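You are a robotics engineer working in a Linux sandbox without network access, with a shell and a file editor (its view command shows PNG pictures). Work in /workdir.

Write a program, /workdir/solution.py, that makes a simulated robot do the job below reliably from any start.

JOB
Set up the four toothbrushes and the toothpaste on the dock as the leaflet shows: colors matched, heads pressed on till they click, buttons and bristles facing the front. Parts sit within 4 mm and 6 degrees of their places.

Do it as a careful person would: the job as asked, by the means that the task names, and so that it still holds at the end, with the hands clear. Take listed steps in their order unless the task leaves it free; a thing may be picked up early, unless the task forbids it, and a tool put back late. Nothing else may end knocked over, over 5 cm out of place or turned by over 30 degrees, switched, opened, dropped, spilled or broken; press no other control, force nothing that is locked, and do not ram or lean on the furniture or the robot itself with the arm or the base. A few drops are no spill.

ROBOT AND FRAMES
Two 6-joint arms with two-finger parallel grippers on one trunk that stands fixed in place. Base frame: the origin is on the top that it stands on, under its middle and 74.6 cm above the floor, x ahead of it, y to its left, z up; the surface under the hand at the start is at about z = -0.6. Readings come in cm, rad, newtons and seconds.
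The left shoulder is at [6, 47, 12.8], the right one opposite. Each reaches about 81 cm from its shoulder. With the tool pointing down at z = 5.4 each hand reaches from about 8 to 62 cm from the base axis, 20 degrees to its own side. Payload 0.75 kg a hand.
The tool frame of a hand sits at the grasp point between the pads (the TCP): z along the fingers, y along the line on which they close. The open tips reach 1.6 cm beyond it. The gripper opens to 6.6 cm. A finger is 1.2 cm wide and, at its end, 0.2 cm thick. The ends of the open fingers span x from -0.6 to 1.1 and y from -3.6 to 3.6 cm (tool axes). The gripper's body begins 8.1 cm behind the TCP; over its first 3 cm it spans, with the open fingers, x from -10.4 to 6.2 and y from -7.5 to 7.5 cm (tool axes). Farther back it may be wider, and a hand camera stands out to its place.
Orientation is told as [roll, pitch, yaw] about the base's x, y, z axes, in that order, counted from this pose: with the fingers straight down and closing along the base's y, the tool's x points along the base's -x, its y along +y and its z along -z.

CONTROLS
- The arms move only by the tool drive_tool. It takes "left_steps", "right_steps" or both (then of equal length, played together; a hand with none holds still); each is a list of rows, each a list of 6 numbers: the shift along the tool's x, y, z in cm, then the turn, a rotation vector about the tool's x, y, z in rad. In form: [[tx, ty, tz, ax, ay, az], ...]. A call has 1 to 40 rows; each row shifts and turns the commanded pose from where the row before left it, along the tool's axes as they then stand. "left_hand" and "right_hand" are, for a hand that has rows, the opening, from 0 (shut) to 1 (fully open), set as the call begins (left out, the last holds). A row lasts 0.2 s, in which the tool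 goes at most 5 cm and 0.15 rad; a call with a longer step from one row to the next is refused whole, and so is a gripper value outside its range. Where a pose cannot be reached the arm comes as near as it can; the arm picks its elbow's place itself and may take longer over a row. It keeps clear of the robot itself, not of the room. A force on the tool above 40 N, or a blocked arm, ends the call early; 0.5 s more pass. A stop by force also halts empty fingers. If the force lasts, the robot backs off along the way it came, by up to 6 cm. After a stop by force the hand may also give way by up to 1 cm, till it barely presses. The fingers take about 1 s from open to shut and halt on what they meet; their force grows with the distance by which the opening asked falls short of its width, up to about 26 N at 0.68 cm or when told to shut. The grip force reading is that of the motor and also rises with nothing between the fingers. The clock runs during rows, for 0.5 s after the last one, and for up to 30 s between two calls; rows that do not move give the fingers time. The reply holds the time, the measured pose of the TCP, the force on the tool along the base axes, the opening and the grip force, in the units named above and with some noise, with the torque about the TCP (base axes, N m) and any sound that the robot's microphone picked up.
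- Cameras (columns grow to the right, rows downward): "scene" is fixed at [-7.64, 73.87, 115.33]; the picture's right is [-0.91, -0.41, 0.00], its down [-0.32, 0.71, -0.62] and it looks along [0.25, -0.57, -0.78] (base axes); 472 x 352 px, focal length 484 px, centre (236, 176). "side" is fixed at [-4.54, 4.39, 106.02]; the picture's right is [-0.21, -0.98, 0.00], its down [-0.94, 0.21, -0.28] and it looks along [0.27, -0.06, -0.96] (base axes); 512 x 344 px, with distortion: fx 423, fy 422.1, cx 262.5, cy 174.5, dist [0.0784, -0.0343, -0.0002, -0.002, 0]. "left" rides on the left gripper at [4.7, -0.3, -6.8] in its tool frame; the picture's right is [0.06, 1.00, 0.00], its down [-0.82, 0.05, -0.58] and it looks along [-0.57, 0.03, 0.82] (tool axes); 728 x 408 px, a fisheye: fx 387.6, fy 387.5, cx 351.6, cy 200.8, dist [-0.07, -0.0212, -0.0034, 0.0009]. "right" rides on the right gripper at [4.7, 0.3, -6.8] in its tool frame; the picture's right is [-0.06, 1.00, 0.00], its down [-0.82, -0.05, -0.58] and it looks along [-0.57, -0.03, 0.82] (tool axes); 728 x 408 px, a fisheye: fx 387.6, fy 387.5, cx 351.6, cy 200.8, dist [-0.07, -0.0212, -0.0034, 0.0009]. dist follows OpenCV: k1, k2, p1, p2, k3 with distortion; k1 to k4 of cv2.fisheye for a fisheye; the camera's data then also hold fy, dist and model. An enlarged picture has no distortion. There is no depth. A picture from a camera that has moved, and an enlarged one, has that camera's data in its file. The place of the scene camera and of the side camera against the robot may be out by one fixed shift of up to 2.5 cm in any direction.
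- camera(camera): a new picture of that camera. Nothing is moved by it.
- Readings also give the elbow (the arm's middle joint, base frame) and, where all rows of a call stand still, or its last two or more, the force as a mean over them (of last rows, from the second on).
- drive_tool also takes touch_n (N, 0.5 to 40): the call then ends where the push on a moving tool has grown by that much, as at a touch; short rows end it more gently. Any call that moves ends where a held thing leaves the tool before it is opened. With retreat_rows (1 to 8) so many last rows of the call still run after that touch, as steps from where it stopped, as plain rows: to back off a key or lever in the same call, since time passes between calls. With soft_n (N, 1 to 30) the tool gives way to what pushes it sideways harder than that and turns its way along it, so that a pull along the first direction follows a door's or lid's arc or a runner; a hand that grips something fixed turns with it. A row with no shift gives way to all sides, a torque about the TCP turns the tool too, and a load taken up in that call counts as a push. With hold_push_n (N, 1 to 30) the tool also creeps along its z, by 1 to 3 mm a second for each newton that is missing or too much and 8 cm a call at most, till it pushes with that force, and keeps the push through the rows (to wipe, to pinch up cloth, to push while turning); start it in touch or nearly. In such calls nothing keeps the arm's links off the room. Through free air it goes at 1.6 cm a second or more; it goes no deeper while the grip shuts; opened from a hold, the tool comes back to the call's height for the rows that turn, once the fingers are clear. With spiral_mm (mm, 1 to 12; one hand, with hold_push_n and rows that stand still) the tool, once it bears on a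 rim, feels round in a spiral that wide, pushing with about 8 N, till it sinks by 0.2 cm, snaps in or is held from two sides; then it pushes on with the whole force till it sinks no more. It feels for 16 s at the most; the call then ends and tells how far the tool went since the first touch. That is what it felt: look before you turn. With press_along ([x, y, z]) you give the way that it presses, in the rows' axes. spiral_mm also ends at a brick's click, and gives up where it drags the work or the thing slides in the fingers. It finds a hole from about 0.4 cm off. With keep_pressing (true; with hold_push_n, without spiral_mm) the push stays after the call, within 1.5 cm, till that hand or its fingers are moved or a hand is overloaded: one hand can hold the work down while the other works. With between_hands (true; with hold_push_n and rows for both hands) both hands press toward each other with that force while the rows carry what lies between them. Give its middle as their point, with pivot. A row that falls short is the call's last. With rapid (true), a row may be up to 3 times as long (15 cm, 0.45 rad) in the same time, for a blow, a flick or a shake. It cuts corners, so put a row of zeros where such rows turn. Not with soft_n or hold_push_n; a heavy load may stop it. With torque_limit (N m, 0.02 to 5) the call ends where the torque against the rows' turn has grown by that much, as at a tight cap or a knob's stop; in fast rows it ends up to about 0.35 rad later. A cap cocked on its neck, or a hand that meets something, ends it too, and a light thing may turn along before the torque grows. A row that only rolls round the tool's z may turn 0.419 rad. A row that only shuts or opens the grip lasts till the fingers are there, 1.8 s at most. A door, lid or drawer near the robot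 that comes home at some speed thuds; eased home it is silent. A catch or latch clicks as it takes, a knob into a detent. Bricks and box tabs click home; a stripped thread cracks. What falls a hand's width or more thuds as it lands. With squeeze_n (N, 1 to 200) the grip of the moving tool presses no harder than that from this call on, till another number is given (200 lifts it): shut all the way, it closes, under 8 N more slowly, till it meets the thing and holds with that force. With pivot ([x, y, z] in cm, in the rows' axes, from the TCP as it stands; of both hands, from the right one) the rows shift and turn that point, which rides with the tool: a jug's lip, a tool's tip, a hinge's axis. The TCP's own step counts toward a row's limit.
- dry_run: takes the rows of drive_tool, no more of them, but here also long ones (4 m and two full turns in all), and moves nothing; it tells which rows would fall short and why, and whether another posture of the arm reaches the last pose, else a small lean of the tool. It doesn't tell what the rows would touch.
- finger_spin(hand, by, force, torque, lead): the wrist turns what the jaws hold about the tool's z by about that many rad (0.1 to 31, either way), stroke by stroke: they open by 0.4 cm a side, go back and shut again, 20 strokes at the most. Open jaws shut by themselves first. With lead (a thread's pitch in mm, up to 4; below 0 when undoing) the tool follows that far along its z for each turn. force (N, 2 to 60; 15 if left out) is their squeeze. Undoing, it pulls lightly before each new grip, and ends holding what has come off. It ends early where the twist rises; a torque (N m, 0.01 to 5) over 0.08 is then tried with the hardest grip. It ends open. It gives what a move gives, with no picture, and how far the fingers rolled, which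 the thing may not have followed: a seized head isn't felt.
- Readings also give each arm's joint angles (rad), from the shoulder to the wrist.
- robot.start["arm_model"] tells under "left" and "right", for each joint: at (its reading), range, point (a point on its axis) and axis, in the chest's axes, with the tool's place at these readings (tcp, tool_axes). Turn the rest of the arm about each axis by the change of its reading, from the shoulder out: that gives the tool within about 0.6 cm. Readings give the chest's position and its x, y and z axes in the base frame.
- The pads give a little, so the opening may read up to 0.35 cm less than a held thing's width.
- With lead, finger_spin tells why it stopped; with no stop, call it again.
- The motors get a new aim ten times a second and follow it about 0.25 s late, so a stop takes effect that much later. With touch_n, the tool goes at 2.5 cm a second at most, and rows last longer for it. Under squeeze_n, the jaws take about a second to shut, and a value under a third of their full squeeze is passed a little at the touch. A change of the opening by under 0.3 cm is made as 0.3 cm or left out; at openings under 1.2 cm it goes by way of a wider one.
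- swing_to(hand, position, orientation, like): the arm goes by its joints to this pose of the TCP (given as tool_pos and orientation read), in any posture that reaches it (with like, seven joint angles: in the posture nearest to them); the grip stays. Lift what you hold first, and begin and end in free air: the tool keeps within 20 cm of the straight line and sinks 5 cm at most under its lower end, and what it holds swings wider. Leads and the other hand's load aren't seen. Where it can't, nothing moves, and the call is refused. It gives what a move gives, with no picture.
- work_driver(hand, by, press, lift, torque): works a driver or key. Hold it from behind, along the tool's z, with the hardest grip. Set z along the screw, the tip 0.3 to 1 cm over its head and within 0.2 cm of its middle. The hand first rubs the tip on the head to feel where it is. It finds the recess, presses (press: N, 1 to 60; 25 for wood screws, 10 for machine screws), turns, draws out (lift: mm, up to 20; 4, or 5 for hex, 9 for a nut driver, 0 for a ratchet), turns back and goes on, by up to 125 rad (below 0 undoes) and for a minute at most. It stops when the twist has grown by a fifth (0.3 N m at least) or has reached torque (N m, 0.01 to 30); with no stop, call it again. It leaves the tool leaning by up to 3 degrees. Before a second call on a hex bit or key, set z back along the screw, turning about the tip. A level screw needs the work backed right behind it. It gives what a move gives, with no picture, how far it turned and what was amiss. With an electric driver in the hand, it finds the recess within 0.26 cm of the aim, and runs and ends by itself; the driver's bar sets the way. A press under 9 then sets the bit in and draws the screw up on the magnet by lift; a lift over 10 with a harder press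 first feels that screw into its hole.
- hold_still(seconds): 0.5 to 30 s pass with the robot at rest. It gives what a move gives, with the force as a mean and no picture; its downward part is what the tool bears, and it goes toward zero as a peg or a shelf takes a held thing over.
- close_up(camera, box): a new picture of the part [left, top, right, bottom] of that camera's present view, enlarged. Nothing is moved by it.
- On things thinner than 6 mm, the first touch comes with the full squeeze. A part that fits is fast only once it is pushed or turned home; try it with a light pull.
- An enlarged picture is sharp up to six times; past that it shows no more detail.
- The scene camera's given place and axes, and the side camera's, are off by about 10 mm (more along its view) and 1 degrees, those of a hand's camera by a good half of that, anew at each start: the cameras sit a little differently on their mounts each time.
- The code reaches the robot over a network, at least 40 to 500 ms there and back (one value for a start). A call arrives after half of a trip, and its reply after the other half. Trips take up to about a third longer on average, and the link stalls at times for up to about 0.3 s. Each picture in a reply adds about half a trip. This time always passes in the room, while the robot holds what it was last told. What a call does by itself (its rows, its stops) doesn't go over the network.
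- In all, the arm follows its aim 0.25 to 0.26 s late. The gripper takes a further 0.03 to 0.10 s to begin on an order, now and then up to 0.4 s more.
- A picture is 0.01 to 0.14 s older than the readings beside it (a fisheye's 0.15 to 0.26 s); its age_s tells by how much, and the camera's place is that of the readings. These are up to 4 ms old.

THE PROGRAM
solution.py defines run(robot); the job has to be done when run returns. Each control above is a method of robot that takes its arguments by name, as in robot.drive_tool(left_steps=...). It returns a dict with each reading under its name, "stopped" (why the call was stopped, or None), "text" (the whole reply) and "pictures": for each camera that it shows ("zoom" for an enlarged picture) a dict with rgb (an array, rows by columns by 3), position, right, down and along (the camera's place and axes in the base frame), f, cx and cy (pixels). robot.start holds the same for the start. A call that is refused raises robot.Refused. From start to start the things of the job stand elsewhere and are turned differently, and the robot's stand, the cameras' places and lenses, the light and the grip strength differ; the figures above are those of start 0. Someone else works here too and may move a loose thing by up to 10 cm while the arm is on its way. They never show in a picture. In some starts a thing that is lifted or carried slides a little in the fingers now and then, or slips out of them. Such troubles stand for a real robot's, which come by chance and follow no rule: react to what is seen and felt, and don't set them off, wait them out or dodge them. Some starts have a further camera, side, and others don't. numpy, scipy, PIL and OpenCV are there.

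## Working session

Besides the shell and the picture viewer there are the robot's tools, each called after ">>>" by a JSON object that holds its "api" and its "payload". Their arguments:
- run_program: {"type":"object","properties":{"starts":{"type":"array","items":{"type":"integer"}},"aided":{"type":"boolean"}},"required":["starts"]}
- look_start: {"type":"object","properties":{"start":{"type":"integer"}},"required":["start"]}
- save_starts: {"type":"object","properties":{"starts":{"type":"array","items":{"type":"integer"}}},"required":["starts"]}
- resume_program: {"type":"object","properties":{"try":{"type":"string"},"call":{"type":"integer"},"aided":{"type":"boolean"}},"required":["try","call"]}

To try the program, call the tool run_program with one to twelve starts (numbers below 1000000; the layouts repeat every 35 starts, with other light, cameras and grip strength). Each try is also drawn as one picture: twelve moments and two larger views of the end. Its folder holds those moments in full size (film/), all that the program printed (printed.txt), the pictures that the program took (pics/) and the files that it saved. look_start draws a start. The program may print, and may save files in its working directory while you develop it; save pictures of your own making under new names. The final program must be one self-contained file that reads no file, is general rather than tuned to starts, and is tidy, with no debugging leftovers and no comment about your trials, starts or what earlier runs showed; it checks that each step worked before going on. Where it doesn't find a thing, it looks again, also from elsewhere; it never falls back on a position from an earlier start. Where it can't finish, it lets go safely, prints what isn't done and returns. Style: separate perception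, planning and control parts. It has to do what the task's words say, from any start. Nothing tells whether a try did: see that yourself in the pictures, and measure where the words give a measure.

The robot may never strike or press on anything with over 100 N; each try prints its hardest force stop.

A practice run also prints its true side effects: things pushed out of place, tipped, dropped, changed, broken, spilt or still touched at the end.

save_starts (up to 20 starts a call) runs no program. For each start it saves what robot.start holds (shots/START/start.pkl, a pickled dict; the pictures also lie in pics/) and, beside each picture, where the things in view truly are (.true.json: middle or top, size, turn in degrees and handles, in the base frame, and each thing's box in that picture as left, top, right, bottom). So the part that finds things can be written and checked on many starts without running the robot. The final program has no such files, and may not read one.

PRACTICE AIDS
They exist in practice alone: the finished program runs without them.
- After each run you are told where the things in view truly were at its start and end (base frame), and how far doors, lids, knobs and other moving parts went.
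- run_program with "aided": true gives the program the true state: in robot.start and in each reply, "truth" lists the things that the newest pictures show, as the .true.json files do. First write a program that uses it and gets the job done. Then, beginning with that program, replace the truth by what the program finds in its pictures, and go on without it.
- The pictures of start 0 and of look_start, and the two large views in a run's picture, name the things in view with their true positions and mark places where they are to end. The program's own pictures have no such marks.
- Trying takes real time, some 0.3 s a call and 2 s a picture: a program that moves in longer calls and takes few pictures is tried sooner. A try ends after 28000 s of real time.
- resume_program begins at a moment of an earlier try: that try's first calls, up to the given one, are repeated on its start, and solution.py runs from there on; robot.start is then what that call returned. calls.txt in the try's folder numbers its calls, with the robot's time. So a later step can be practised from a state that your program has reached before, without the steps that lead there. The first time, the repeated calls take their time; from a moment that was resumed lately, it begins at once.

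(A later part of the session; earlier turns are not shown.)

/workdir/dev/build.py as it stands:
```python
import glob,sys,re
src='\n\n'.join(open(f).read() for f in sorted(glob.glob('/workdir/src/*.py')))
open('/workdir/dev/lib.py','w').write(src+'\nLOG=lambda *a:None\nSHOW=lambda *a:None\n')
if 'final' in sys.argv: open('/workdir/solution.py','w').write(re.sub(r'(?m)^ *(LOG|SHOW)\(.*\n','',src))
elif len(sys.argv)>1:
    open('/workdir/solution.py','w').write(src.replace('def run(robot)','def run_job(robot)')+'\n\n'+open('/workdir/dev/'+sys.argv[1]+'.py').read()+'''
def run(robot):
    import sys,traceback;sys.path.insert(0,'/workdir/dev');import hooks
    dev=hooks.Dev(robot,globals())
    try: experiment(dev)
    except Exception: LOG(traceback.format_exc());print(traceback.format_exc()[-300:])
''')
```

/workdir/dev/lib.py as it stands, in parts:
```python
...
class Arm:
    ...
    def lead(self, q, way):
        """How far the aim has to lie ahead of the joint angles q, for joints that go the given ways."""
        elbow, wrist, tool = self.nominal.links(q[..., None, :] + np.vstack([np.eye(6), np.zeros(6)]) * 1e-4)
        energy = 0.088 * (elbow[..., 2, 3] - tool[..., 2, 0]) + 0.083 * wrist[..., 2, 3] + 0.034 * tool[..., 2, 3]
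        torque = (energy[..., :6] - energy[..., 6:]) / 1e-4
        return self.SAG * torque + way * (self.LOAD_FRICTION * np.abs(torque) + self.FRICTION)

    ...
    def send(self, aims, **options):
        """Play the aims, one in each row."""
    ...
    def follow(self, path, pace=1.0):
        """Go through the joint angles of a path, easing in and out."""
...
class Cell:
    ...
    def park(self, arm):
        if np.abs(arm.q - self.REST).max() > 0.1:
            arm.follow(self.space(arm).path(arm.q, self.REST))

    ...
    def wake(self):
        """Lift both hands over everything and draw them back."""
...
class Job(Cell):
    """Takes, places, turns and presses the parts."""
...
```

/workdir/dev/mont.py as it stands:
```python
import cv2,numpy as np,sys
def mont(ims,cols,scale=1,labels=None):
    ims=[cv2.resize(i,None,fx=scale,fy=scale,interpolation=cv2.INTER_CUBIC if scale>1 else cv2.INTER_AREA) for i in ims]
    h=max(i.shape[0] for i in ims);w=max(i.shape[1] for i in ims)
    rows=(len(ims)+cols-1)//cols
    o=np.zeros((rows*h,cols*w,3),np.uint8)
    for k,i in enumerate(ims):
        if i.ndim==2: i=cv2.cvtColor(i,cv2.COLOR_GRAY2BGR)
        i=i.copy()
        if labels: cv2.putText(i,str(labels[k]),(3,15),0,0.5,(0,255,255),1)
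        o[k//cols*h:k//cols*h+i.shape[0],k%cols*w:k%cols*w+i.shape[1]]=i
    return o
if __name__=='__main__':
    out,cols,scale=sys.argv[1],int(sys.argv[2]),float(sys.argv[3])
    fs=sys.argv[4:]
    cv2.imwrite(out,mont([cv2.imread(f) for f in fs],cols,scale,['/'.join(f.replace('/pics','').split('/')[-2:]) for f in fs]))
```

>>> {"api": "run_program", "payload": {"starts": [5,28,31,15], "aided": true}}

```text
start 5: the program ran to its end; ended at 468 s after 189 calls; force stops 0; side effects: none; picture: runs/025_start5/film.png
truly, at the start (base frame, cm): charging dock middle [29.6, 5.6, 1.8], turned 13.0 degrees; toothbrush handle middle [24.4, 33.6, 7.2], turned -76.0 degrees; marker ring middle [28.6, -33.5, 1.5], turned -99.0 degrees; head cover middle [39.6, -43.7, 1.0], turned -122.0 degrees; toothbrush handle middle [23.0, 21.2, 7.2], turned -66.0 degrees; marker ring middle [30.3, -22.7, 1.5], turned -99.0 degrees; head cover middle [15.9, -29.8, 3.9], turned -129.0 degrees; toothbrush handle middle [50.6, 27.8, 7.2], turned -129.0 degrees; marker ring middle [27.7, -38.9, 1.5], turned -99.0 degrees; head cover middle [36.7, -13.0, 3.9], turned -125.0 degrees; toothbrush handle middle [47.0, 19.0, 7.2], turned -120.0 degrees; marker ring middle [29.5, -28.1, 1.5], turned -99.0 degrees; head cover middle [47.5, -31.9, 3.9], turned -95.0 degrees; toothpaste dispenser middle [30.3, 22.8, 6.8], turned -7.0 degrees; brush head middle [24.1, -23.0, 1.3], turned 152.0 degrees; brush head middle [22.4, -42.5, 0.9], turned -110.0 degrees
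truly, at the end (base frame, cm): charging dock middle [29.6, 5.6, 1.8], turned 13.0 degrees; toothbrush handle middle [24.4, 33.6, 7.2], turned -76.0 degrees; marker ring middle [28.6, -33.5, 1.5], turned -99.0 degrees; head cover middle [39.6, -43.7, 1.0], turned -122.0 degrees; toothbrush handle middle [23.0, 21.2, 7.2], turned -66.0 degrees; marker ring middle [30.3, -22.7, 1.5], turned -99.0 degrees; head cover middle [15.9, -29.8, 3.9], turned -129.0 degrees; toothbrush handle middle [50.6, 27.8, 7.2], turned -129.0 degrees; marker ring middle [27.7, -38.9, 1.5], turned -99.0 degrees; head cover middle [36.7, -13.0, 3.9], turned -125.0 degrees; toothbrush handle middle [47.0, 19.0, 7.2], turned -120.0 degrees; marker ring middle [29.5, -28.1, 1.5], turned -99.0 degrees; head cover middle [47.5, -31.9, 3.9], turned -95.0 degrees; toothpaste dispenser middle [30.3, 22.8, 6.8], turned -7.0 degrees; brush head middle [24.1, -23.0, 1.3], turned 152.0 degrees; brush head middle [22.4, -42.5, 0.9], turned -110.0 degrees

         ~~~~~~~~~~^^^^^
  File "solution.py", line 2014, in experiment
    c=setup(robot)
  File "<string>", line 8, in setup
  File "solution.py", line 1640, in search
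    raise Setback('not found: ' + ', '.join(thing.name for thing in scene.missing()))
<run_path>.Setback: not found: orange head

start 28: the program ran to its end; ended at 498 s after 194 calls; force stops 0; side effects: none; picture: runs/025_start28/film.png
truly, at the start (base frame, cm): charging dock middle [34.5, 1.4, 1.7], turned -101.0 degrees; toothbrush handle middle [24.2, 26.7, 7.1], turned -129.0 degrees; marker ring middle [26.3, -30.5, 1.3], turned -101.0 degrees; head cover middle [27.9, 12.8, 3.8], turned -14.0 degrees; toothbrush handle middle [32.7, 23.0, 7.1], turned -113.0 degrees; marker ring middle [28.3, -19.7, 1.3], turned -101.0 degrees; head cover middle [40.4, -13.8, 3.8], turned -11.0 degrees; toothbrush handle middle [53.9, 33.4, 7.1], turned -123.0 degrees; marker ring middle [25.2, -35.9, 1.3], turned -101.0 degrees; head cover middle [12.3, -9.5, 3.8], turned -156.0 degrees; toothbrush handle middle [45.5, 14.9, 7.1], turned -78.0 degrees; marker ring middle [27.3, -25.1, 1.3], turned -101.0 degrees; head cover middle [40.3, -23.4, 3.8], turned -117.0 degrees; toothpaste dispenser middle [17.3, 20.6, 6.7], turned -163.0 degrees; brush head middle [21.1, -25.2, 1.1], turned -175.0 degrees; brush head middle [19.8, -34.9, 4.2], turned -101.0 degrees
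truly, at the end (base frame, cm): charging dock middle [34.5, 1.4, 1.7], turned -101.0 degrees; toothbrush handle middle [24.2, 26.7, 7.1], turned -129.0 degrees; marker ring middle [26.3, -30.5, 1.3], turned -101.0 degrees; head cover middle [27.9, 12.8, 3.8], turned -14.0 degrees; toothbrush handle middle [32.7, 23.0, 7.1], turned -113.0 degrees; marker ring middle [28.3, -19.7, 1.3], turned -101.0 degrees; head cover middle [40.4, -13.8, 3.8], turned -11.0 degrees; toothbrush handle middle [53.9, 33.4, 7.1], turned -123.0 degrees; marker ring middle [25.2, -35.9, 1.3], turned -101.0 degrees; head cover middle [12.3, -9.5, 3.8], turned -156.0 degrees; toothbrush handle middle [45.5, 14.9, 7.1], turned -78.0 degrees; marker ring middle [27.3, -25.1, 1.3], turned -101.0 degrees; head cover middle [40.3, -23.4, 3.8], turned -117.0 degrees; toothpaste dispenser middle [17.3, 20.6, 6.7], turned -163.0 degrees; brush head middle [21.1, -25.2, 1.1], turned -175.0 degrees; brush head middle [19.8, -34.9, 4.2], turned -101.0 degrees
v)
         ~~~~~~~~~~^^^^^
  File "solution.py", line 2014, in experiment
    c=setup(robot)
  File "<string>", line 8, in setup
  File "solution.py", line 1640, in search
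    raise Setback('not found: ' + ', '.join(thing.name for thing in scene.missing()))
<run_path>.Setback: not found: pink ring

start 31: the program ran to its end; ended at 2203 s after 1176 calls; force stops 0; side effects: none; picture: runs/025_start31/film.png
truly, at the start (base frame, cm): charging dock middle [34.0, 15.8, 1.7], turned -78.0 degrees; toothbrush handle middle [18.0, 27.0, 7.1], turned -81.0 degrees; marker ring middle [37.7, -21.5, 1.3], turned -64.0 degrees; head cover middle [48.8, -4.7, 3.8], turned -126.0 degrees; toothbrush handle middle [25.3, 35.7, 7.1], turned -104.0 degrees; marker ring middle [32.9, -11.6, 1.3], turned -64.0 degrees; head cover middle [43.7, 8.5, 3.8], turned -82.0 degrees; toothbrush handle middle [30.7, 46.6, 7.1], turned -108.0 degrees; marker ring middle [40.1, -26.4, 1.3], turned -64.0 degrees; head cover middle [26.1, 1.2, 3.8], turned 55.0 degrees; toothbrush handle middle [41.0, 27.9, 7.1], turned -88.0 degrees; marker ring middle [35.3, -16.5, 1.3], turned -64.0 degrees; head cover middle [50.4, 1.7, 3.8], turned -88.0 degrees; toothpaste dispenser middle [9.8, 13.8, 6.7], turned -117.0 degrees; brush head middle [27.7, -12.7, 1.0], turned 113.0 degrees; brush head middle [35.2, -28.8, 4.2], turned -64.0 degrees
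truly, at the end (base frame, cm): charging dock middle [34.0, 15.8, 1.7], turned -78.0 degrees; toothbrush handle middle [31.5, 28.0, 8.5], turned -75.0 degrees; marker ring middle [31.5, 28.0, 13.5], turned -82.0 degrees; head cover middle [48.8, -4.7, 3.8], turned -126.0 degrees; toothbrush handle middle [32.7, 22.1, 8.5], turned -76.0 degrees; marker ring middle [32.7, 22.1, 13.5], turned -131.0 degrees; head cover middle [43.7, 8.5, 3.8], turned -82.0 degrees; toothbrush handle middle [34.0, 16.3, 8.5], turned -77.0 degrees; marker ring middle [34.0, 16.2, 13.5], turned -151.0 degrees; head cover middle [26.1, 1.2, 3.8], turned 55.0 degrees; toothbrush handle middle [35.1, 10.3, 8.5], turned -78.0 degrees; marker ring middle [35.1, 10.3, 13.5], turned 47.0 degrees; head cover middle [50.4, 1.7, 3.8], turned -88.0 degrees; toothpaste dispenser middle [9.8, 13.8, 6.7], turned -117.0 degrees; brush head middle [31.5, 28.0, 17.7], turned -78.0 degrees; brush head middle [32.7, 22.1, 17.8], turned -77.0 degrees
Trying anew: the green ring did not go home
Trying anew: the orange head has moved
Trying anew: not found: orange head
Trying anew: not found: orange head
^^^^^^^^^^^^^^^^^^^^^^^^^^^^^^^^^
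  File "/workdir/dev/hooks.py", line 13, in call
    if s.t>s.limit[0] or s.setbacks>s.limit[1]: s.limit=(9e9,9e9);raise SystemError('dev limit')
                                                                  ^^^^^^^^^^^^^^^^^^^^^^^^^^^^^^
SystemError: dev limit

start 15: the program ran to its end; ended at 1709 s after 1115 calls; force stops 0; side effects: tb cover3 is still touched; picture: runs/025_start15/film.png
truly, at the start (base frame, cm): charging dock middle [25.3, 7.0, 1.3], turned 28.0 degrees; toothbrush handle middle [7.1, 33.5, 6.7], turned -100.0 degrees; marker ring middle [34.9, -23.7, 0.9], turned -79.0 degrees; head cover middle [14.6, -17.8, 3.4], turned -3.0 degrees; toothbrush handle middle [11.8, 26.1, 6.7], turned -49.0 degrees; marker ring middle [32.8, -12.9, 0.9], turned -79.0 degrees; head cover middle [11.0, -23.6, 3.4], turned -78.0 degrees; toothbrush handle middle [19.9, 47.7, 6.7], turned -111.0 degrees; marker ring middle [36.0, -29.1, 0.9], turned -79.0 degrees; head cover middle [48.2, -24.1, 3.4], turned 69.0 degrees; toothbrush handle middle [30.7, 29.0, 6.7], turned -45.0 degrees; marker ring middle [33.9, -18.3, 0.9], turned -79.0 degrees; head cover middle [36.6, -37.3, 3.4], turned 135.0 degrees; toothpaste dispenser middle [23.3, 25.3, 6.3], turned 42.0 degrees; brush head middle [28.5, -19.3, 3.8], turned -79.0 degrees; brush head middle [30.6, -30.1, 3.8], turned -79.0 degrees
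truly, at the end (base frame, cm): charging dock middle [25.3, 7.0, 1.3], turned 28.0 degrees; toothbrush handle middle [14.2, 1.1, 8.1], turned 28.0 degrees; marker ring middle [14.3, 1.2, 13.1], turned -91.0 degrees; head cover middle [14.6, -17.8, 3.4], turned -3.0 degrees; toothbrush handle middle [19.6, 4.0, 8.1], turned 29.0 degrees; marker ring middle [19.6, 4.0, 13.1], turned 101.0 degrees; head cover middle [14.3, 1.2, 17.7], turned -135.0 degrees; toothbrush handle middle [24.8, 6.8, 8.1], turned 26.0 degrees; marker ring middle [24.8, 6.7, 13.1], turned -155.0 degrees; head cover middle [30.1, 9.7, 17.7], turned 86.0 degrees; toothbrush handle middle [30.1, 9.6, 8.1], turned 28.0 degrees; marker ring middle [30.2, 9.6, 13.1], turned 169.0 degrees; head cover middle [23.1, -5.5, 21.6], turned 132.0 degrees; toothpaste dispenser middle [23.3, 25.3, 6.3], turned 42.0 degrees; brush head middle [14.2, 1.1, 17.3], turned 28.0 degrees; brush head middle [19.6, 4.0, 17.3], turned 29.0 degrees
Trying anew: the clear cover did not go home
Trying anew: the clear cover did not go home
Trying anew: the clear cover did not go home
Trying anew: the clear cover did not go home
Trying anew: the clear cover did not go home
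Trying anew: the clear cover did not go home
Trying anew: the clear cover did not go home
Trying anew: the clear cover did not go home
^^^^^^^^^^^^^^^^^^^^^^^^^^^^^^^^^
  File "/workdir/dev/hooks.py", line 13, in call
    if s.t>s.limit[0] or s.setbacks>s.limit[1]: s.limit=(9e9,9e9);raise SystemError('dev limit')
                                                                  ^^^^^^^^^^^^^^^^^^^^^^^^^^^^^^
SystemError: dev limit
```

```bash
cd /workdir; for s in 5 28; do echo == $s; grep -E "large|FOUND.*(head|ring)" runs/025_start$s/log.txt | cut -c1-150; done; echo; grep "guess head" runs/025_start5/log.txt | cut -c1-120 | head -20; echo;  grep "guess ring" runs/025_start28/log.txt | cut -c1-120 | head -14; grep "FOUND.*head" runs/023_start5/log.txt | cut -c1-100
```

```text
== 5
  44  105.4    10 large white leaflet 0.926 0.779
  44  105.4    12 large wood tray 0.569 0.658
 189  467.7    56 FOUND blue ring [ 27.9 -34.    1.9] 0 | T [ 0.02  0.01 -0.07] tilt 0
 189  467.7    56 FOUND pink ring [ 30.  -23.1   1.8] 0 | T [-0.21 -0.05 -0.04] tilt 0
 189  467.7    56 FOUND green ring [ 27.1 -39.4   1.7] 1 | T [-0.1   0.05  0.08] tilt 0
 189  467.7    56 FOUND orange ring [ 29.1 -28.5   1.8] 1 | T [-0.15 -0.   -0.03] tilt 0
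 189  467.7    56 FOUND blue head [ 23.7 -23.5   1.8] 96 | T [-0.11  0.09 -0.18] tilt 94
 189  467.7    56 FOUND pink head [ 21.7 -42.9   1.1] 98 | T [-0.1   0.07  0.07] tilt 100
 189  467.7    56 FOUND green head [ 29.1 -13.7   0.7] 96 
 189  467.7    56 FOUND orange head
== 28
  44  115.2    10 large white leaflet 0.851 0.818
  44  115.2    12 large wood tray 0.771 0.985
 194  497.3    41 FOUND blue ring [ 25.7 -30.9   1.8] 1 | T [-0.51  0.22 -0.1 ] tilt 0
 194  497.3    41 FOUND pink ring
 194  497.3    41 FOUND green ring [ 24.5 -36.3   2. ] 0 | T [-0.55  0.31 -0.27] tilt 0
 194  497.3    41 FOUND orange ring [ 27.  -25.3   1.9] 1 | T [-0.72  0.09 -0.18] tilt 0
 194  497.3    41 FOUND blue head [ 20.4 -25.2   1.9] 94 | T [-0.31 -0.1  -0.37] tilt 94
 194  497.3    41 FOUND pink head [ 19.1 -35.2   4.8] 0 | T [-0.53  0.28 -0.21] tilt 0 dyaw -101.9
 194  497.3    41 FOUND green head [23.2  1.8  0.5] 92 
 194  497.3    41 FOUND orange head [ 20.2 -29.8   4.7] 0 

  50  121.4    13   guess head True 0.577 0.246 0.897 None [47.768 17.149  1.128]
  57  132.1    15   guess head True 0.919 0.891 0.863 blue [ 23.438 -27.255   2.167]
  58  132.1    15   guess head True 0.947 0.882 1.0 green [ 25.429 -14.721   1.124]
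  71  155.3    19   guess head True 0.949 0.911 1.0 pink [ 25.135 -41.322   1.692]
  88  189.8    26   guess head True 0.578 0.346 0.93 None [ 35.117 -41.238   1.45 ]
 119  272.1    38   guess head False 0.598 0.583 0.454 None [ 32.443 -40.008   0.827]
 122  277.0    39   guess head True 0.526 0.347 1.0 None [ 22.449 -59.886   0.805]
 126  288.7    39   guess head False 0.589 0.366 0.738 None [ 36.907 -27.999   0.007]
 153  376.4    47   guess head True 0.568 0.32 0.737 None [-0.73  36.739  0.8  ]
 154  376.4    47   guess head True 0.575 0.32 0.829 None [14.25  44.142  2.2  ]
 163  399.5    49   guess head True 0.524 0.291 1.0 None [64.571 21.984  1.855]
 173  424.7    52   guess head True 0.536 0.267 1.0 None [ 21.658 -60.74    1.021]
 174  424.7    52   guess head True 0.529 0.251 1.0 None [ 23.37  -60.649  -0.268]

  50  123.3    13   guess ring False 0.541 0.445 1.0 None [ 7.836 -7.891  0.636]
  51  123.3    13   guess ring False 0.552 0.442 1.0 None [ 42.976 -13.777   0.717]
  52  123.3    13   guess ring False 0.867 0.0 0.0 None [ 27.499 -20.044   1.491]
  53  123.3    14   guess ring False 0.534 0.303 1.0 None [27.706 19.372  0.67 ]
  61  136.3    16   guess ring False 0.902 0.747 0.955 blue [ 25.676 -30.854   1.448]
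  62  136.3    16   guess ring False 0.874 0.53 0.879 None [ 26.909 -25.242   1.122]
  63  136.3    16   guess ring False 0.809 0.724 1.0 green [ 24.524 -36.334   1.618]
  64  136.3    16   guess ring False 0.873 0.5 0.874 None [ 28.023 -19.716   1.031]
  65  136.3    17   guess ring False 0.553 0.278 0.779 None [ 30.754 -32.275   1.219]
  97  210.5    26   guess ring False 0.572 0.185 0.671 None [ 33.093 -20.769   1.102]
  98  210.5    26   guess ring False 0.803 0.778 1.0 orange [ 27.555 -19.875   1.593]
 120  263.9    30   guess ring False 0.829 0.731 1.0 orange [ 26.97  -25.351   1.529]
 149  352.0    34   guess ring False 0.86 0.584 0.631 None [ 28.092 -19.822   1.004]
  95  189.3    28 FOUND blue head [ 23.7 -23.5   1.6] 92 | T [-0.08  0.15  0.01] tilt 94
  95  189.3    28 FOUND pink head [ 21.8 -43.    1.2] 98 | T [-0.16  0.12 -0.03] tilt 100
  95  189.3    28 FOUND green head [ 29.  -13.8   0.7] 92 
  95  189.3    28 FOUND orange head [ 22.6 -33.    4.7] 0 
```

```bash
cd /workdir && sed -n 32,80p src/35*.py; ls runs/025_start5/ | grep search | head -12 | tr '\n' ' '; grep -E "^ *[0-9]+ .* (cal|state)" runs/025_start28/log.txt | cut -c1-60 | awk '{printf "%s %s %s %s | ", $5,$6,$7,$8}'; grep -A3 state runs/025_start28/log.txt | cut -c1-220; python3 dev/mont.py view/a.png 4 0.55 $(ls runs/025_start5/*search.jpg | sed -n '2,5p') runs/025_start28/v0062_*.jpg runs/025_start28/v0064_*.jpg runs/025_start28/v0098_*.jpg runs/025_start28/v0149_*.jpg
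```

```text
    best, poses = scores.max(0), []
    while len(poses) < count and best.max(initial=0) > least:
        place = np.argmax(best)
        poses.append(shift(places[place]) @ stances[np.argmax(scores[:, place])])
        best[norm(places - places[place]) < 1.8] = 0
    return poses


def scan_contrast(views, thing, stances, places, count):
    """The likeliest poses of a large thing: where its colour shows on its probes and not beside them."""
    total, shown = np.zeros((2, len(stances), len(places)), np.float32)
    for view in views:
        near = np.flatnonzero((np.abs(view.project(places) - view.size / 2) < 0.58 * view.size).all(1))
        origins = apply(view.back, places[near]).T.astype(np.float32)
        cue = np.where(view.free > 0, view.cue(thing.colour), np.float32(-1))
        for index, stance in enumerate(stances):
            probes = (thing.shape.probes @ (view.back @ stance)[:3, :3].T).astype(np.float32)
            values = cue.take(view.cells(*(probes.T[..., None] + origins[:, None, None])))
            seen = values.min(0) >= 0
            total[index, near] += (np.clip(4 * (values[:2].min(0) - values[2:].max(0)), 0, 1) * seen).mean(0)
            shown[index, near] += seen.mean(0)
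    return peaks(total / (shown + 0.7), stances, places, count, 0.1)


def outline_match(view, grain, samples, stance, places):
    """How well the picture's edges run along the outline of a round part, in one stance at each of the places.

    `samples` are points and tangents of the outline as seen from the part's front."""
    axis = (view.back @ stance)[:3, 2].astype(np.float32)
    origins = apply(view.back, places + stance[:3, 3]).astype(np.float32)
    across = unit(np.cross(origins, axis))
    frames = np.stack([across, np.cross(axis, across), np.broadcast_to(axis, across.shape), origins]).transpose(2, 0, 1)
    x, y, z = np.c_[samples[:, :3], np.ones(len(samples))].astype(np.float32) @ frames
    dx, dy, dz = samples[:, 3:6].astype(np.float32) @ frames[:, :3]
    dx, dy = dx * z - x * dz, dy * z - y * dz
    edges = grain.take(view.cells(x, y, z))
    return ((edges.real * (dx * dx - dy * dy) + edges.imag * 2 * dx * dy) / (dx * dx + dy * dy + 1e-9)).mean(0)


def scan_outlines(view, grain, shape, stances, places, count):
    """The likeliest poses of a round part, among the given stances at the given places."""
    samples = shape.outline(np.array([0, -20, 35] if tilt_of(stances[0]) < 1 else [0, -35, shape.height / 2]))
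    samples = samples[np.linspace(0, len(samples) - 1, 36).astype(int)]
    middles = apply(view.back, places + (stances[0] @ up(shape.height / 2))[:3, 3])
    busy = cv2.blur(np.abs(grain), (45, 45)) * view.free
    places = places[(busy.take(view.cells(*middles.T)) > 0.2) & (norm(middles) < 52)]
    scores = np.array([outline_match(view, grain, samples, stance, places) for stance in stances])
    return peaks(scores, stances, places, count, 0.45)
v0047_search.jpg v0053_search.jpg v0063_search.jpg v0067_search.jpg v0075_search.jpg v0080_search.jpg v0082_search.jpg v0085_search.jpg v0087_search.jpg v0091_search.jpg v0093_search.jpg v0095_search.jpg left 356 0.878 1.0 | left 206 0.903 1.0 | left 211 0.893 1.0 | left 200 0.839 0.974 | left 198 0.873 1.0 | left 181 0.895 0.994 | left 159 0.874 1.0 | left 187 0.811 0.943 | left 203 0.868 1.0 | right 165 0.892 0.985 | right 160 0.88 0.947 | right 157 0.881 0.958 | right 173 0.897 1.0 | right 291 0.873 0.985 | right 163 0.872 1.0 | right 312 0.858 0.98 | right 177 0.855 0.995 | right 179 0.86 1.0 | [-0.003 -0.002 -0.008 -0.03 | (most recent call last): |   44  115.2     8 state [-0.003 -0.002 -0.008 -0.03   0.001  0.041 -0.182  0.298 -0.042 -0.001  0.007 -0.001  0.56   0.321 -0.344 -0.001 -0.004 -0.002 -0.008 -0.     0.006  0.024  0.04   0.045  0.182 -0.298  0.216  0.004
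  0.006 -0.004  0.119 -0.146  0.212  0.004 -0.006  0.001 33.869  1.125 -1.779] cost 17.455
  44  115.2    10 large white leaflet 0.851 0.818
  44  115.2    12 large wood tray 0.771 0.985
```

View /workdir/view/a.png

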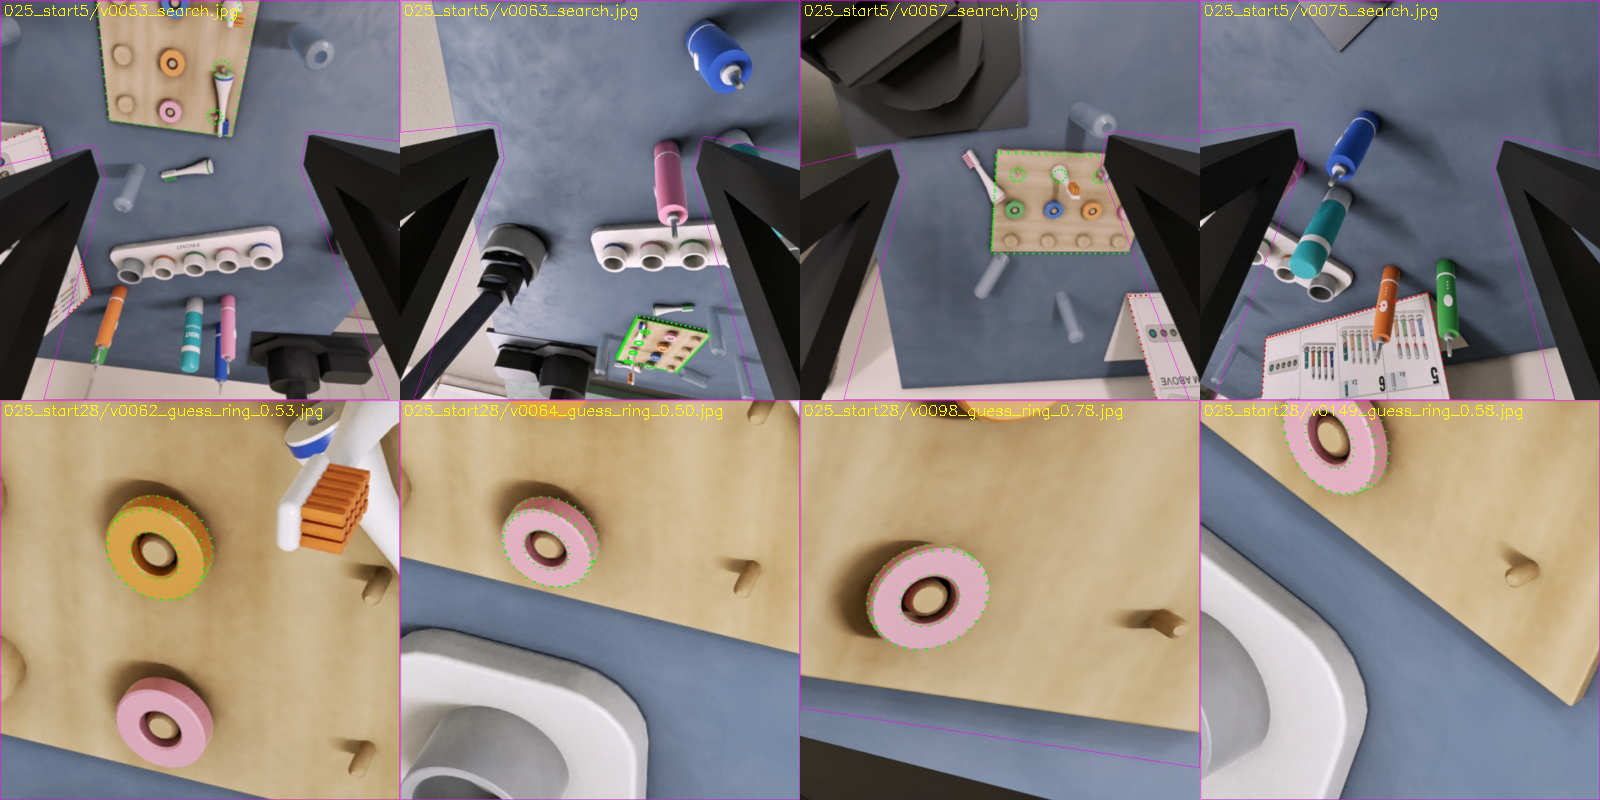

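```bash
cd /workdir && grep -B12 -A1 "orange head has moved" runs/025_start31/log.txt | cut -c1-150; awk '/orange head has moved/{f=1} f' runs/025_start31/log.txt | grep "guess head" | sort -k7 -r | head -6 | cut -c1-120; grep -A26 "PUT green ring" runs/025_start31/log.txt | grep -v nudge | cut -c1-140 | head -22
```

```text
 880 1435.1    79   hold 0.887 0.784 0.94 [ 0.    -0.002 -0.    -0.     0.001  0.   ] 
 880 1435.1    79   seat 0.865 0.063 [ 0.038 -0.    -0.   ] tilt 0.3 eye [ 0.132 -8.702  8.437]
 880 1435.1    79   over [ 0.021 -0.038  0.524] [-0.034  0.018 -0.074]
 883 1439.2    79   hold 0.902 0.784 0.94 [-0.003 -0.001  0.008 -0.     0.002 -0.   ] 
 883 1439.2    79   down [ 0.001  0.06   1.631 -0.01  -0.014 -0.   ] [-7.8, -9.9, -1.7]
 885 1441.5    79   hold 0.904 0.784 0.94 [ 0.     0.001 -0.001  0.    -0.    -0.   ] 
 885 1441.5    79   down [-0.059  0.079  1.625 -0.002  0.001 -0.004] [10.9, 16.0, -0.1]
 888 1445.3    79   refit orange handle 0.859 0.133 [ 0.07  -0.013 -0.031] tilt 0.3 | T [-0.08 -0.16 -0.07] tilt 0 dyaw -0.2
 888 1445.3    79   refit orange head 0.699 1.0 [ 0.069 -0.157  0.114] tilt 2.5 
 891 1454.1    79   refit orange head 0.482 1.0 [ 0.06  -0.052  0.076] tilt 3.1 
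 891 1454.1    79 TWIST orange head left -0.008 -0.008 pitch 61.921 [-1.097  0.356  1.276  0.513  1.523 -1.439]
 893 1458.7    80   refit orange head 0.288 1.0 [ 0.119  0.033 -0.026] tilt 0.6 
 893 1458.7    80 SETBACK the orange head has moved
 899 1467.4    81   guess head True 0.54 0.347 0.771 None [49.053 17.352  2.278]
1086 1956.3   135   guess head True 0.622 0.465 0.89 None [57.409 44.779  1.348]
1101 1993.1   139   guess head True 0.606 0.358 0.736 None [17.738 36.507  0.808]
 918 1511.6    88   guess head True 0.604 0.351 0.765 None [39.481 -7.162  1.815]
1151 2135.1   153   guess head True 0.603 0.391 1.0 None [38.357 -5.984  1.823]
 983 1683.8   107   guess head True 0.587 0.371 1.0 None [ 67.949 -60.52    1.708]
 978 1673.9   105   guess head False 0.584 0.281 1.0 None [44.172  5.267 -0.078]
 376  721.4    47 PUT green ring True -20.0 hold 1.107  44.772 [ 1.231  0.827  0.737 -0.396  0.924  0.694]
 378  728.8    48   hold 0.788 0.835 2.43 [-0.023 -0.009  0.042 -0.003  0.002  0.003] | T [-0.03 -0.12 -0.12] tilt 1
 378  728.8    48   seat 0.836 1.0 [-0.056 -0.022 -0.062] tilt 0.1 eye [-12.264  -4.751   8.897]
 380  731.3    48   hold 0.73 0.835 2.43 [ 0.002  0.004  0.006 -0.    -0.002  0.   ] | T [-0.05 -0.15 -0.11] tilt 0
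 382  734.7    48   hold 0.623 0.835 2.43 [ 0.009  0.    -0.023  0.002  0.002 -0.002] | T [-0.04 -0.07 -0.14] tilt 0
 382  734.7    48   seat 0.807 0.52 [-0.019 -0.044  0.047] tilt 0.2 eye [-6.539 -5.828  4.618]
 382  734.7    49   over [-0.095  0.051  0.236] [ 0.095 -0.055  0.014]
 390  743.8    49   hold 0.651 0.835 2.43 [-0.006 -0.002  0.015 -0.    -0.001  0.   ] | T [ 0.04 -0.08 -0.11] tilt 1
 390  743.8    49   seat 0.799 0.633 [-0.006  0.014 -0.007] tilt 0.2 eye [-6.571 -5.773  4.741]
 390  743.8    49   over [-0.061  0.049  0.508] [ 0.061 -0.057 -0.058]
 398  752.9    49   hold 0.608 0.835 2.43 [-0.004  0.003  0.005  0.001  0.001 -0.001] | T [-0.03 -0.12 -0.03] tilt 0
 398  752.9    49   seat 0.807 0.648 [-0.006 -0.015 -0.003] tilt 0.3 eye [-6.405 -5.893  4.865]
 398  752.9    49   over [ 0.106 -0.094  0.536] [-0.107  0.086 -0.086]
--
 487  864.4    57 PUT green ring True -20.0 hold 1.11  44.458 [ 1.233  0.82   0.753 -0.403  0.916  0.702]
 489  866.8    57   hold 0.782 0.836 2.43 [-0.015 -0.001  0.021 -0.002  0.001  0.002] | T [-0.07 -0.03 -0.07] tilt 0
 489  866.8    57   seat 0.838 1.0 [ 0.051  0.033 -0.032] tilt 0.3 eye [-11.523  -4.751   8.796]
 491  869.3    57   hold 0.757 0.836 2.43 [ 0.023  0.003 -0.044  0.002 -0.001 -0.002] | T [-0.01 -0.09 -0.08] tilt 0
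 493  872.9    58   hold 0.589 0.836 2.43 [-0.024  0.001  0.049  0.001 -0.    -0.001] | T [-0.01 -0.11 -0.02] tilt 0
 493  872.9    58   seat 0.84 0.539 [-0.039 -0.017  0.005] tilt 0.2 eye [-6.437 -5.823  4.438]
 493  872.9    58   over [ 0.047 -0.05   0.142] [-0.047  0.047  0.108]
 501  882.0    58   hold 0.624 0.836 2.43 [ 0.002 -0.     0.003 -0.001 -0.002  0.001] | T [-0.03 -0.07 -0.02] tilt 1
```

```bash
cd /workdir && for s in 31 15; do awk '/PUT .* head/{f=1} /TWIST|PICK/{f=0} f' runs/025_start$s/log.txt | grep -E "PUT|down" | cut -c1-112; done; awk '/PUT .* cover/{f=1} /TWIST|PICK/{f=0} f' runs/025_start15/log.txt | grep -E "PUT|down|DONE" | cut -c1-112 | head -30
```

```text
 590 1005.7    67 PUT blue head False -1.927 hold 4.47  22.11 [ 0.999  0.465  2.096  1.843  0.991 -2.55 ]
 611 1047.6    69 PUT blue head True -0.0 hold 3.314  74.138 [-0.488 -0.177  1.956 -0.242  1.296  1.353]
 635 1077.9    69   down [ 0.03  -0.001  1.673 -0.032  0.023  0.003] [-3.8, 1.4, 0.3]
 637 1080.4    69   down [ 0.077  0.027  1.518  0.001  0.002 -0.004] [9.7, -4.2, 3.4]
 681 1146.6    72 PUT pink head True 0.0 hold 2.493  29.084 [ 1.203  0.843  0.781 -0.169  0.479  0.331]
 713 1190.5    73   down [ 0.001  0.151  1.384 -0.011 -0.013 -0.003] [4.6, 9.3, 5.6]
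 715 1192.7    73   down [ 0.075  0.074  1.349 -0.003 -0.003 -0.002] [11.4, 28.7, 3.1]
 758 1266.1    75 PUT green head True 0.0 hold 3.441 flipped 9.167 [0.95  0.689 1.292 1.924 0.671 1.081]
 772 1287.7    75   down [-0.045 -0.007  1.605 -0.007  0.022  0.009] [-2.7, -2.2, 4.1]
 774 1290.0    76   down [ 0.048 -0.064  1.464 -0.005  0.012  0.004] [8.3, 10.3, -3.7]
 809 1350.7    77 PUT orange head True 0.0 hold 3.366  43.935 [ 0.944  0.599  1.053  0.637  0.887 -0.858]
 840 1388.8    78   down [-0.212  0.051  2.182 -0.023  0.016  0.001] [-8.6, -10.8, 0.5]
 869 1422.6    79   down [-0.142 -0.088  2.18   0.007 -0.     0.003] [-0.9, -2.7, 4.5]
 883 1439.2    79   down [ 0.001  0.06   1.631 -0.01  -0.014 -0.   ] [-7.8, -9.9, -1.7]
 885 1441.5    79   down [-0.059  0.079  1.625 -0.002  0.001 -0.004] [10.9, 16.0, -0.1]
 539  951.6    83 PUT orange head True -0.0 hold 3.398  45.703 [ 0.929  0.708  0.847  0.808  1.293 -1.196]
 571  988.3    84   down [ 0.105  0.132  1.896 -0.014  0.004 -0.002] [-4.9, -7.1, 0.1]
 573  990.0    84   down [ 0.066  0.068  1.548 -0.003 -0.001 -0.001] [16.5, 23.1, 4.4]
 609 1046.4    86 PUT green head True 70.0 hold 2.574  14.597 [ 1.052  0.284  1.933  2.296  0.577 -2.417]
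 641 1087.2    89   down [-0.065 -0.129  1.689  0.001  0.016  0.011] [-3.7, -7.2, 3.2]
 643 1089.5    89   down [ 0.055 -0.058  1.536 -0.007 -0.021 -0.001] [1.8, 2.2, 5.2]
 690 1173.3    92 PUT pink head True -0.0 hold 3.195  74.154 [ 1.334  0.418  1.181 -0.057  1.289  0.535]
 706 1192.1    92   down [-0.103  0.046  1.76  -0.01   0.011 -0.003] [-4.8, -16.7, -6.7]
 708 1193.9    92   down [-0.059  0.008  1.454 -0.007  0.007  0.   ] [4.5, 21.0, 4.9]
 743 1238.4    94 PUT blue head True 0.0 hold 3.265  59.548 [ 1.333  0.109  1.694  0.229  0.808 -0.268]
 764 1262.1    95   down [ 0.076 -0.113  1.716 -0.019  0.015  0.004] [-1.5, -6.1, 0.5]
 766 1263.9    95   down [-0.061 -0.001  1.46   0.001  0.006 -0.002] [3.5, 15.0, 3.0]
 799 1307.5    97 PUT clear cover True -10.0 hold 4.138  21.284 [ 0.845  0.625  1.217  1.366  1.132 -1.698]
 807 1318.4    98   down [ 0.147 -0.082  7.245 -0.031  0.005 -0.002] [-11.6, -14.0, -3.3]
 809 1322.9    98   down [ 0.013  0.067  0.839 -0.017  0.    -0.001] [6.1, 7.6, 8.5]
 810 1325.9    98 PUT clear cover True -10.0 hold 4.277  20.956 [ 0.849  0.623  1.216  1.372  1.127 -1.705]
 827 1343.4   100   down [ 0.135 -0.131  7.035  0.005  0.016 -0.006] [-7.8, -9.4, -1.8]
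 829 1347.8   100   down [-0.15  -0.07   0.817 -0.006 -0.004 -0.002] [-3.9, -5.1, 5.7]
 830 1350.8   101 PUT clear cover True -10.0 hold 4.32  20.632 [ 0.848  0.625  1.215  1.378  1.13  -1.706]
 851 1372.2   102   down [ 0.397 -0.03   7.683 -0.002  0.011 -0.018] [-5.7, -6.9, 3.8]
 869 1390.1   103   down [ 0.003 -0.234  7.074  0.099  0.04   0.003] [-7.8, -9.5, 0.2]
 871 1394.5   104   down [-0.051  0.258  0.729  0.038  0.008 -0.002] [6.0, 6.8, 7.4]
 872 1397.7   104 PUT clear cover True -10.0 hold 4.331  28.543 [ 0.87   0.611  1.15   1.191  1.116 -1.569]
 893 1419.9   106   down [-0.002  0.019  7.175 -0.069 -0.002 -0.003] [1.2, 1.2, 4.5]
 895 1424.1   106   down [-0.072  0.257  0.087  0.05   0.009 -0.002] [0.9, 2.0, 4.2]
 909 1443.8   107 PUT clear cover True -70.0 hold 5.366  53.217 [ 1.272  0.062  1.723  0.448  0.785 -0.618]
 924 1461.9   108   down [ 0.15  -0.043  7.018 -0.019 -0.012  0.002] [-1.0, -3.0, 1.1]
 926 1465.9   108   down [-0.101  0.132  0.66  -0.007 -0.016 -0.003] [2.7, 5.9, 11.0]
 927 1468.9   109 PUT clear cover True -70.0 hold 5.345  51.754 [ 1.27   0.058  1.742  0.474  0.751 -0.647]
 939 1483.1   111   down [ 0.02   0.299  7.247 -0.008  0.    -0.001] [-2.6, -5.9, -1.3]
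 941 1487.5   111   down [-0.174  0.169  0.667 -0.004  0.011 -0.002] [2.2, 5.2, 9.8]
 942 1490.5   111 PUT clear cover True -70.0 hold 5.317  51.426 [ 1.273  0.051  1.754  0.467  0.736 -0.646]
 957 1510.6   113   down [-0.173  0.093  7.189 -0.018 -0.005  0.   ] [-1.6, -7.1, -1.7]
 959 1514.8   113   down [-0.167  0.094  0.698 -0.008  0.005 -0.002] [3.1, 6.7, 11.1]
 960 1517.8   113 PUT clear cover True -70.0 hold 5.288  50.743 [ 1.27   0.047  1.767  0.483  0.718 -0.665]
 971 1529.8   114   down [-0.45   0.786  7.098  0.117  0.128 -0.002] [-0.6, -4.1, 5.6]
 973 1534.3   115   down [-0.197  0.381  1.99   0.06   0.05  -0.006] [-0.5, -3.4, 10.2]
 974 1537.4   115 PUT clear cover True -80.0 hold 4.568  64.934 [ 1.344  0.153  1.56   0.179  0.988 -0.218]
 991 1555.4   116   down [ 0.079  0.219  7.116 -0.01  -0.01  -0.004] [-3.4, -14.0, -8.3]
 993 1559.6   117   down [-0.035 -0.004  0.162 -0.004 -0.009  0.002] [0.8, 0.8, 5.0]
 996 1563.3   117 DONE clear cover [ 0.055  0.012 -0.04   0.003  0.008 -1.396] None
 996 1563.3   117 DONE clear cover [-0.006  0.396  0.061 -0.005  0.01  -0.175] None
```

```bash
cd /workdir && awk '$1>=382 && $1<=412' runs/025_start31/log.txt | grep -E "nudge|over|down" | cut -c1-100; awk '$1>=809 && $1<=832' runs/025_start31/log.txt | grep -E "nudge|over|down|seat" | cut -c1-100; python3 dev/mont.py view/a.png 4 0.55 runs/025_start31/v088[058]_*.jpg runs/025_start31/v0891_*.jpg runs/025_start15/v0809_*.jpg runs/025_start15/v092[46]_*.jpg runs/025_start15/v0993_*.jpg
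```

```text
 382  734.7    49   over [-0.095  0.051  0.236] [ 0.095 -0.055  0.014]
 383  736.7    49     nudge [ 0.095 -0.055  0.014] [0.039 0.07  0.331]
 384  737.9    49     nudge [0.039 0.07  0.331] [-0.206 -0.051 -0.356]
 385  739.0    49     nudge [-0.206 -0.051 -0.356] [0.005 0.094 0.537]
 386  740.2    49     nudge [0.005 0.094 0.537] [0.103 0.052 0.07 ]
 387  741.4    49     nudge [0.103 0.052 0.07 ] [-0.027 -0.029 -0.142]
 388  742.6    49     nudge [-0.027 -0.029 -0.142] [ 0.125 -0.053 -0.173]
 389  743.8    49     nudge [ 0.125 -0.053 -0.173] [ 0.061 -0.041 -0.274]
 390  743.8    49   over [-0.061  0.049  0.508] [ 0.061 -0.057 -0.058]
 391  745.8    49     nudge [ 0.061 -0.057 -0.058] [-0.036  0.029 -0.02 ]
 392  747.0    49     nudge [-0.036  0.029 -0.02 ] [-0.086  0.058 -0.213]
 393  748.2    49     nudge [-0.086  0.058 -0.213] [ 0.057  0.003 -0.163]
 394  749.4    49     nudge [ 0.057  0.003 -0.163] [-0.069 -0.039 -0.185]
 395  750.6    49     nudge [-0.069 -0.039 -0.185] [ 0.05  -0.063  0.055]
 396  751.7    49     nudge [ 0.05  -0.063  0.055] [-0.077 -0.031  0.019]
 397  752.9    49     nudge [-0.077 -0.031  0.019] [-0.128  0.123 -0.094]
 398  752.9    49   over [ 0.106 -0.094  0.536] [-0.107  0.086 -0.086]
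 399  754.9    49     nudge [-0.107  0.086 -0.086] [-0.112  0.018 -0.112]
 400  756.1    49     nudge [-0.112  0.018 -0.112] [0.042 0.041 0.395]
 401  757.3    49     nudge [0.042 0.041 0.395] [ 0.039 -0.034  0.351]
 402  758.5    49     nudge [ 0.039 -0.034  0.351] [-0.07   0.024  0.105]
 403  759.7    49     nudge [-0.07   0.024  0.105] [ 0.03  -0.046  0.113]
 404  760.9    49     nudge [ 0.03  -0.046  0.113] [ 0.024  0.051 -0.459]
 405  762.0    49     nudge [ 0.024  0.051 -0.459] [ 0.138 -0.018  0.122]
 408  765.6    50   down [-0.157 -0.116  0.717  0.006 -0.001  0.006] [-2.8, -4.1, 6.2]
 411  769.6    50   over [-0.283 -0.166  0.201] [0.283 0.162 0.049]
 412  771.6    50     nudge [0.283 0.162 0.049] [0.036 0.07  0.104]
 811 1355.0    78   seat 0.719 1.0 [-0.065  0.088 -0.012] tilt 0.3 eye [  4.012 -13.282   9.737]
 815 1359.9    78   seat 0.872 0.076 [ 0.061  0.002 -0.   ] tilt 0.3 eye [-0.01  -8.472  8.314]
 815 1359.9    78   over [-0.246  0.114  0.474] [ 0.234 -0.134 -0.024]
 816 1361.6    78     nudge [ 0.234 -0.134 -0.024] [ 0.026 -0.02   0.204]
 817 1362.8    78     nudge [ 0.026 -0.02   0.204] [-0.086 -0.006  0.307]
 818 1364.0    78     nudge [-0.086 -0.006  0.307] [0.01  0.05  0.327]
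 819 1365.2    78     nudge [0.01  0.05  0.327] [-0.049  0.045 -0.139]
 820 1366.4    78     nudge [-0.049  0.045 -0.139] [-0.247  0.092  0.223]
 821 1367.6    78     nudge [-0.247  0.092  0.223] [0.023 0.018 0.135]
 822 1368.7    78     nudge [0.023 0.018 0.135] [ 0.006 -0.05  -0.194]
 823 1368.7    78   seat 0.733 0.057 [ 0.08  -0.022 -0.   ] tilt 0.4 eye [ 0.261 -8.63   8.374]
 823 1368.7    78   over [-0.041  0.014  0.639] [ 0.027 -0.035 -0.189]
 824 1370.5    78     nudge [ 0.027 -0.035 -0.189] [0.027 0.097 0.196]
 825 1371.7    78     nudge [0.027 0.097 0.196] [ 0.075 -0.027  0.125]
 826 1372.9    78     nudge [ 0.075 -0.027  0.125] [ 0.127 -0.178 -0.22 ]
 827 1374.1    78     nudge [ 0.127 -0.178 -0.22 ] [ 0.053 -0.082 -0.149]
 828 1375.3    78     nudge [ 0.053 -0.082 -0.149] [ 0.014 -0.042 -0.11 ]
 829 1376.4    78     nudge [ 0.014 -0.042 -0.11 ] [-0.064  0.06   0.015]
 830 1377.6    78     nudge [-0.064  0.06   0.015] [-0.098  0.089  0.043]
 831 1377.6    78   seat 0.672 0.07 [ 0.071 -0.069 -0.   ] tilt 0.3 eye [ 0.3   -8.699  8.196]
 831 1377.6    78   over [ 0.042 -0.097  0.397] [-0.053  0.08   0.   ]
 832 1379.3    78     nudge [-0.053  0.08   0.   ] [-0.133  0.076 -0.043]
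```

View /workdir/view/a.png

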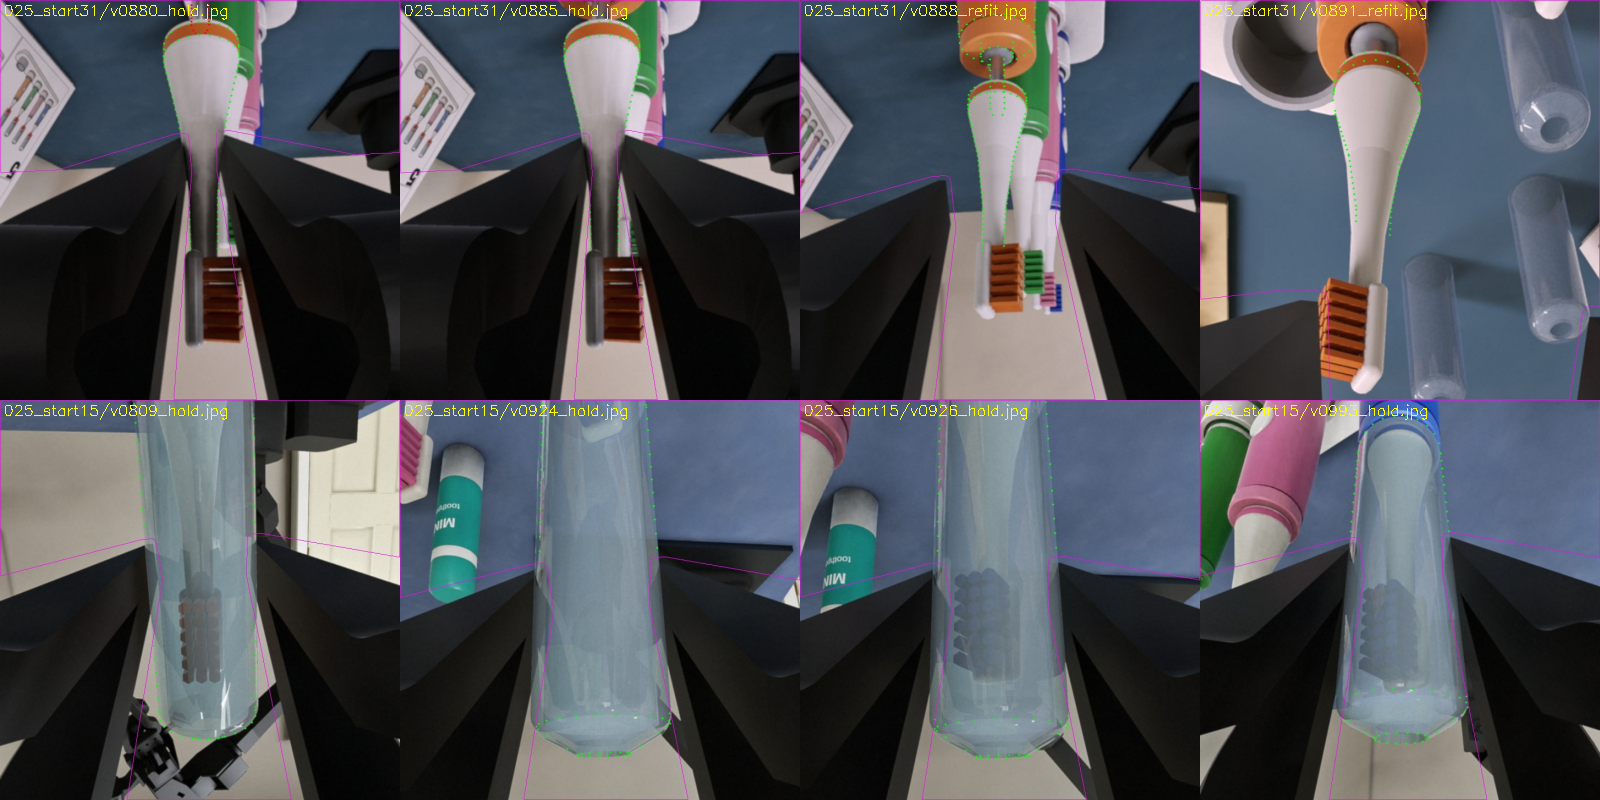

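```bash
cd /workdir && cat > dev/e_fr.py <<'E'
def experiment(robot):
    import pickle
    c=Job(robot);c.wake();out=[]
    for arm in c.arms.values(): c.park(arm)
    arm=c.arms['right'];q0=np.array([0.9,0.3,1.0,0.5,1.0,-0.8])
    for j in range(5):
        arm.follow(np.array([arm.q,q0-0.05,q0]))
        d={0:.0008,1:.002,2:.0015,3:.001,4:.001}[j]
        for s in [0]*3+[1]*8+[-1]*20+[1]*16:
            aim=arm.aim+np.eye(6)[j]*s*d;arm.send(np.array([aim,aim]));out.append((j,arm.aim,arm.q,arm.reply['right_joint angles'],arm.lead(arm.q,1)-arm.lead(arm.q,0)))
    pickle.dump(out,open('fr.pkl','wb'))
E
python3 dev/build.py e_fr
```

```text
(no output)
```

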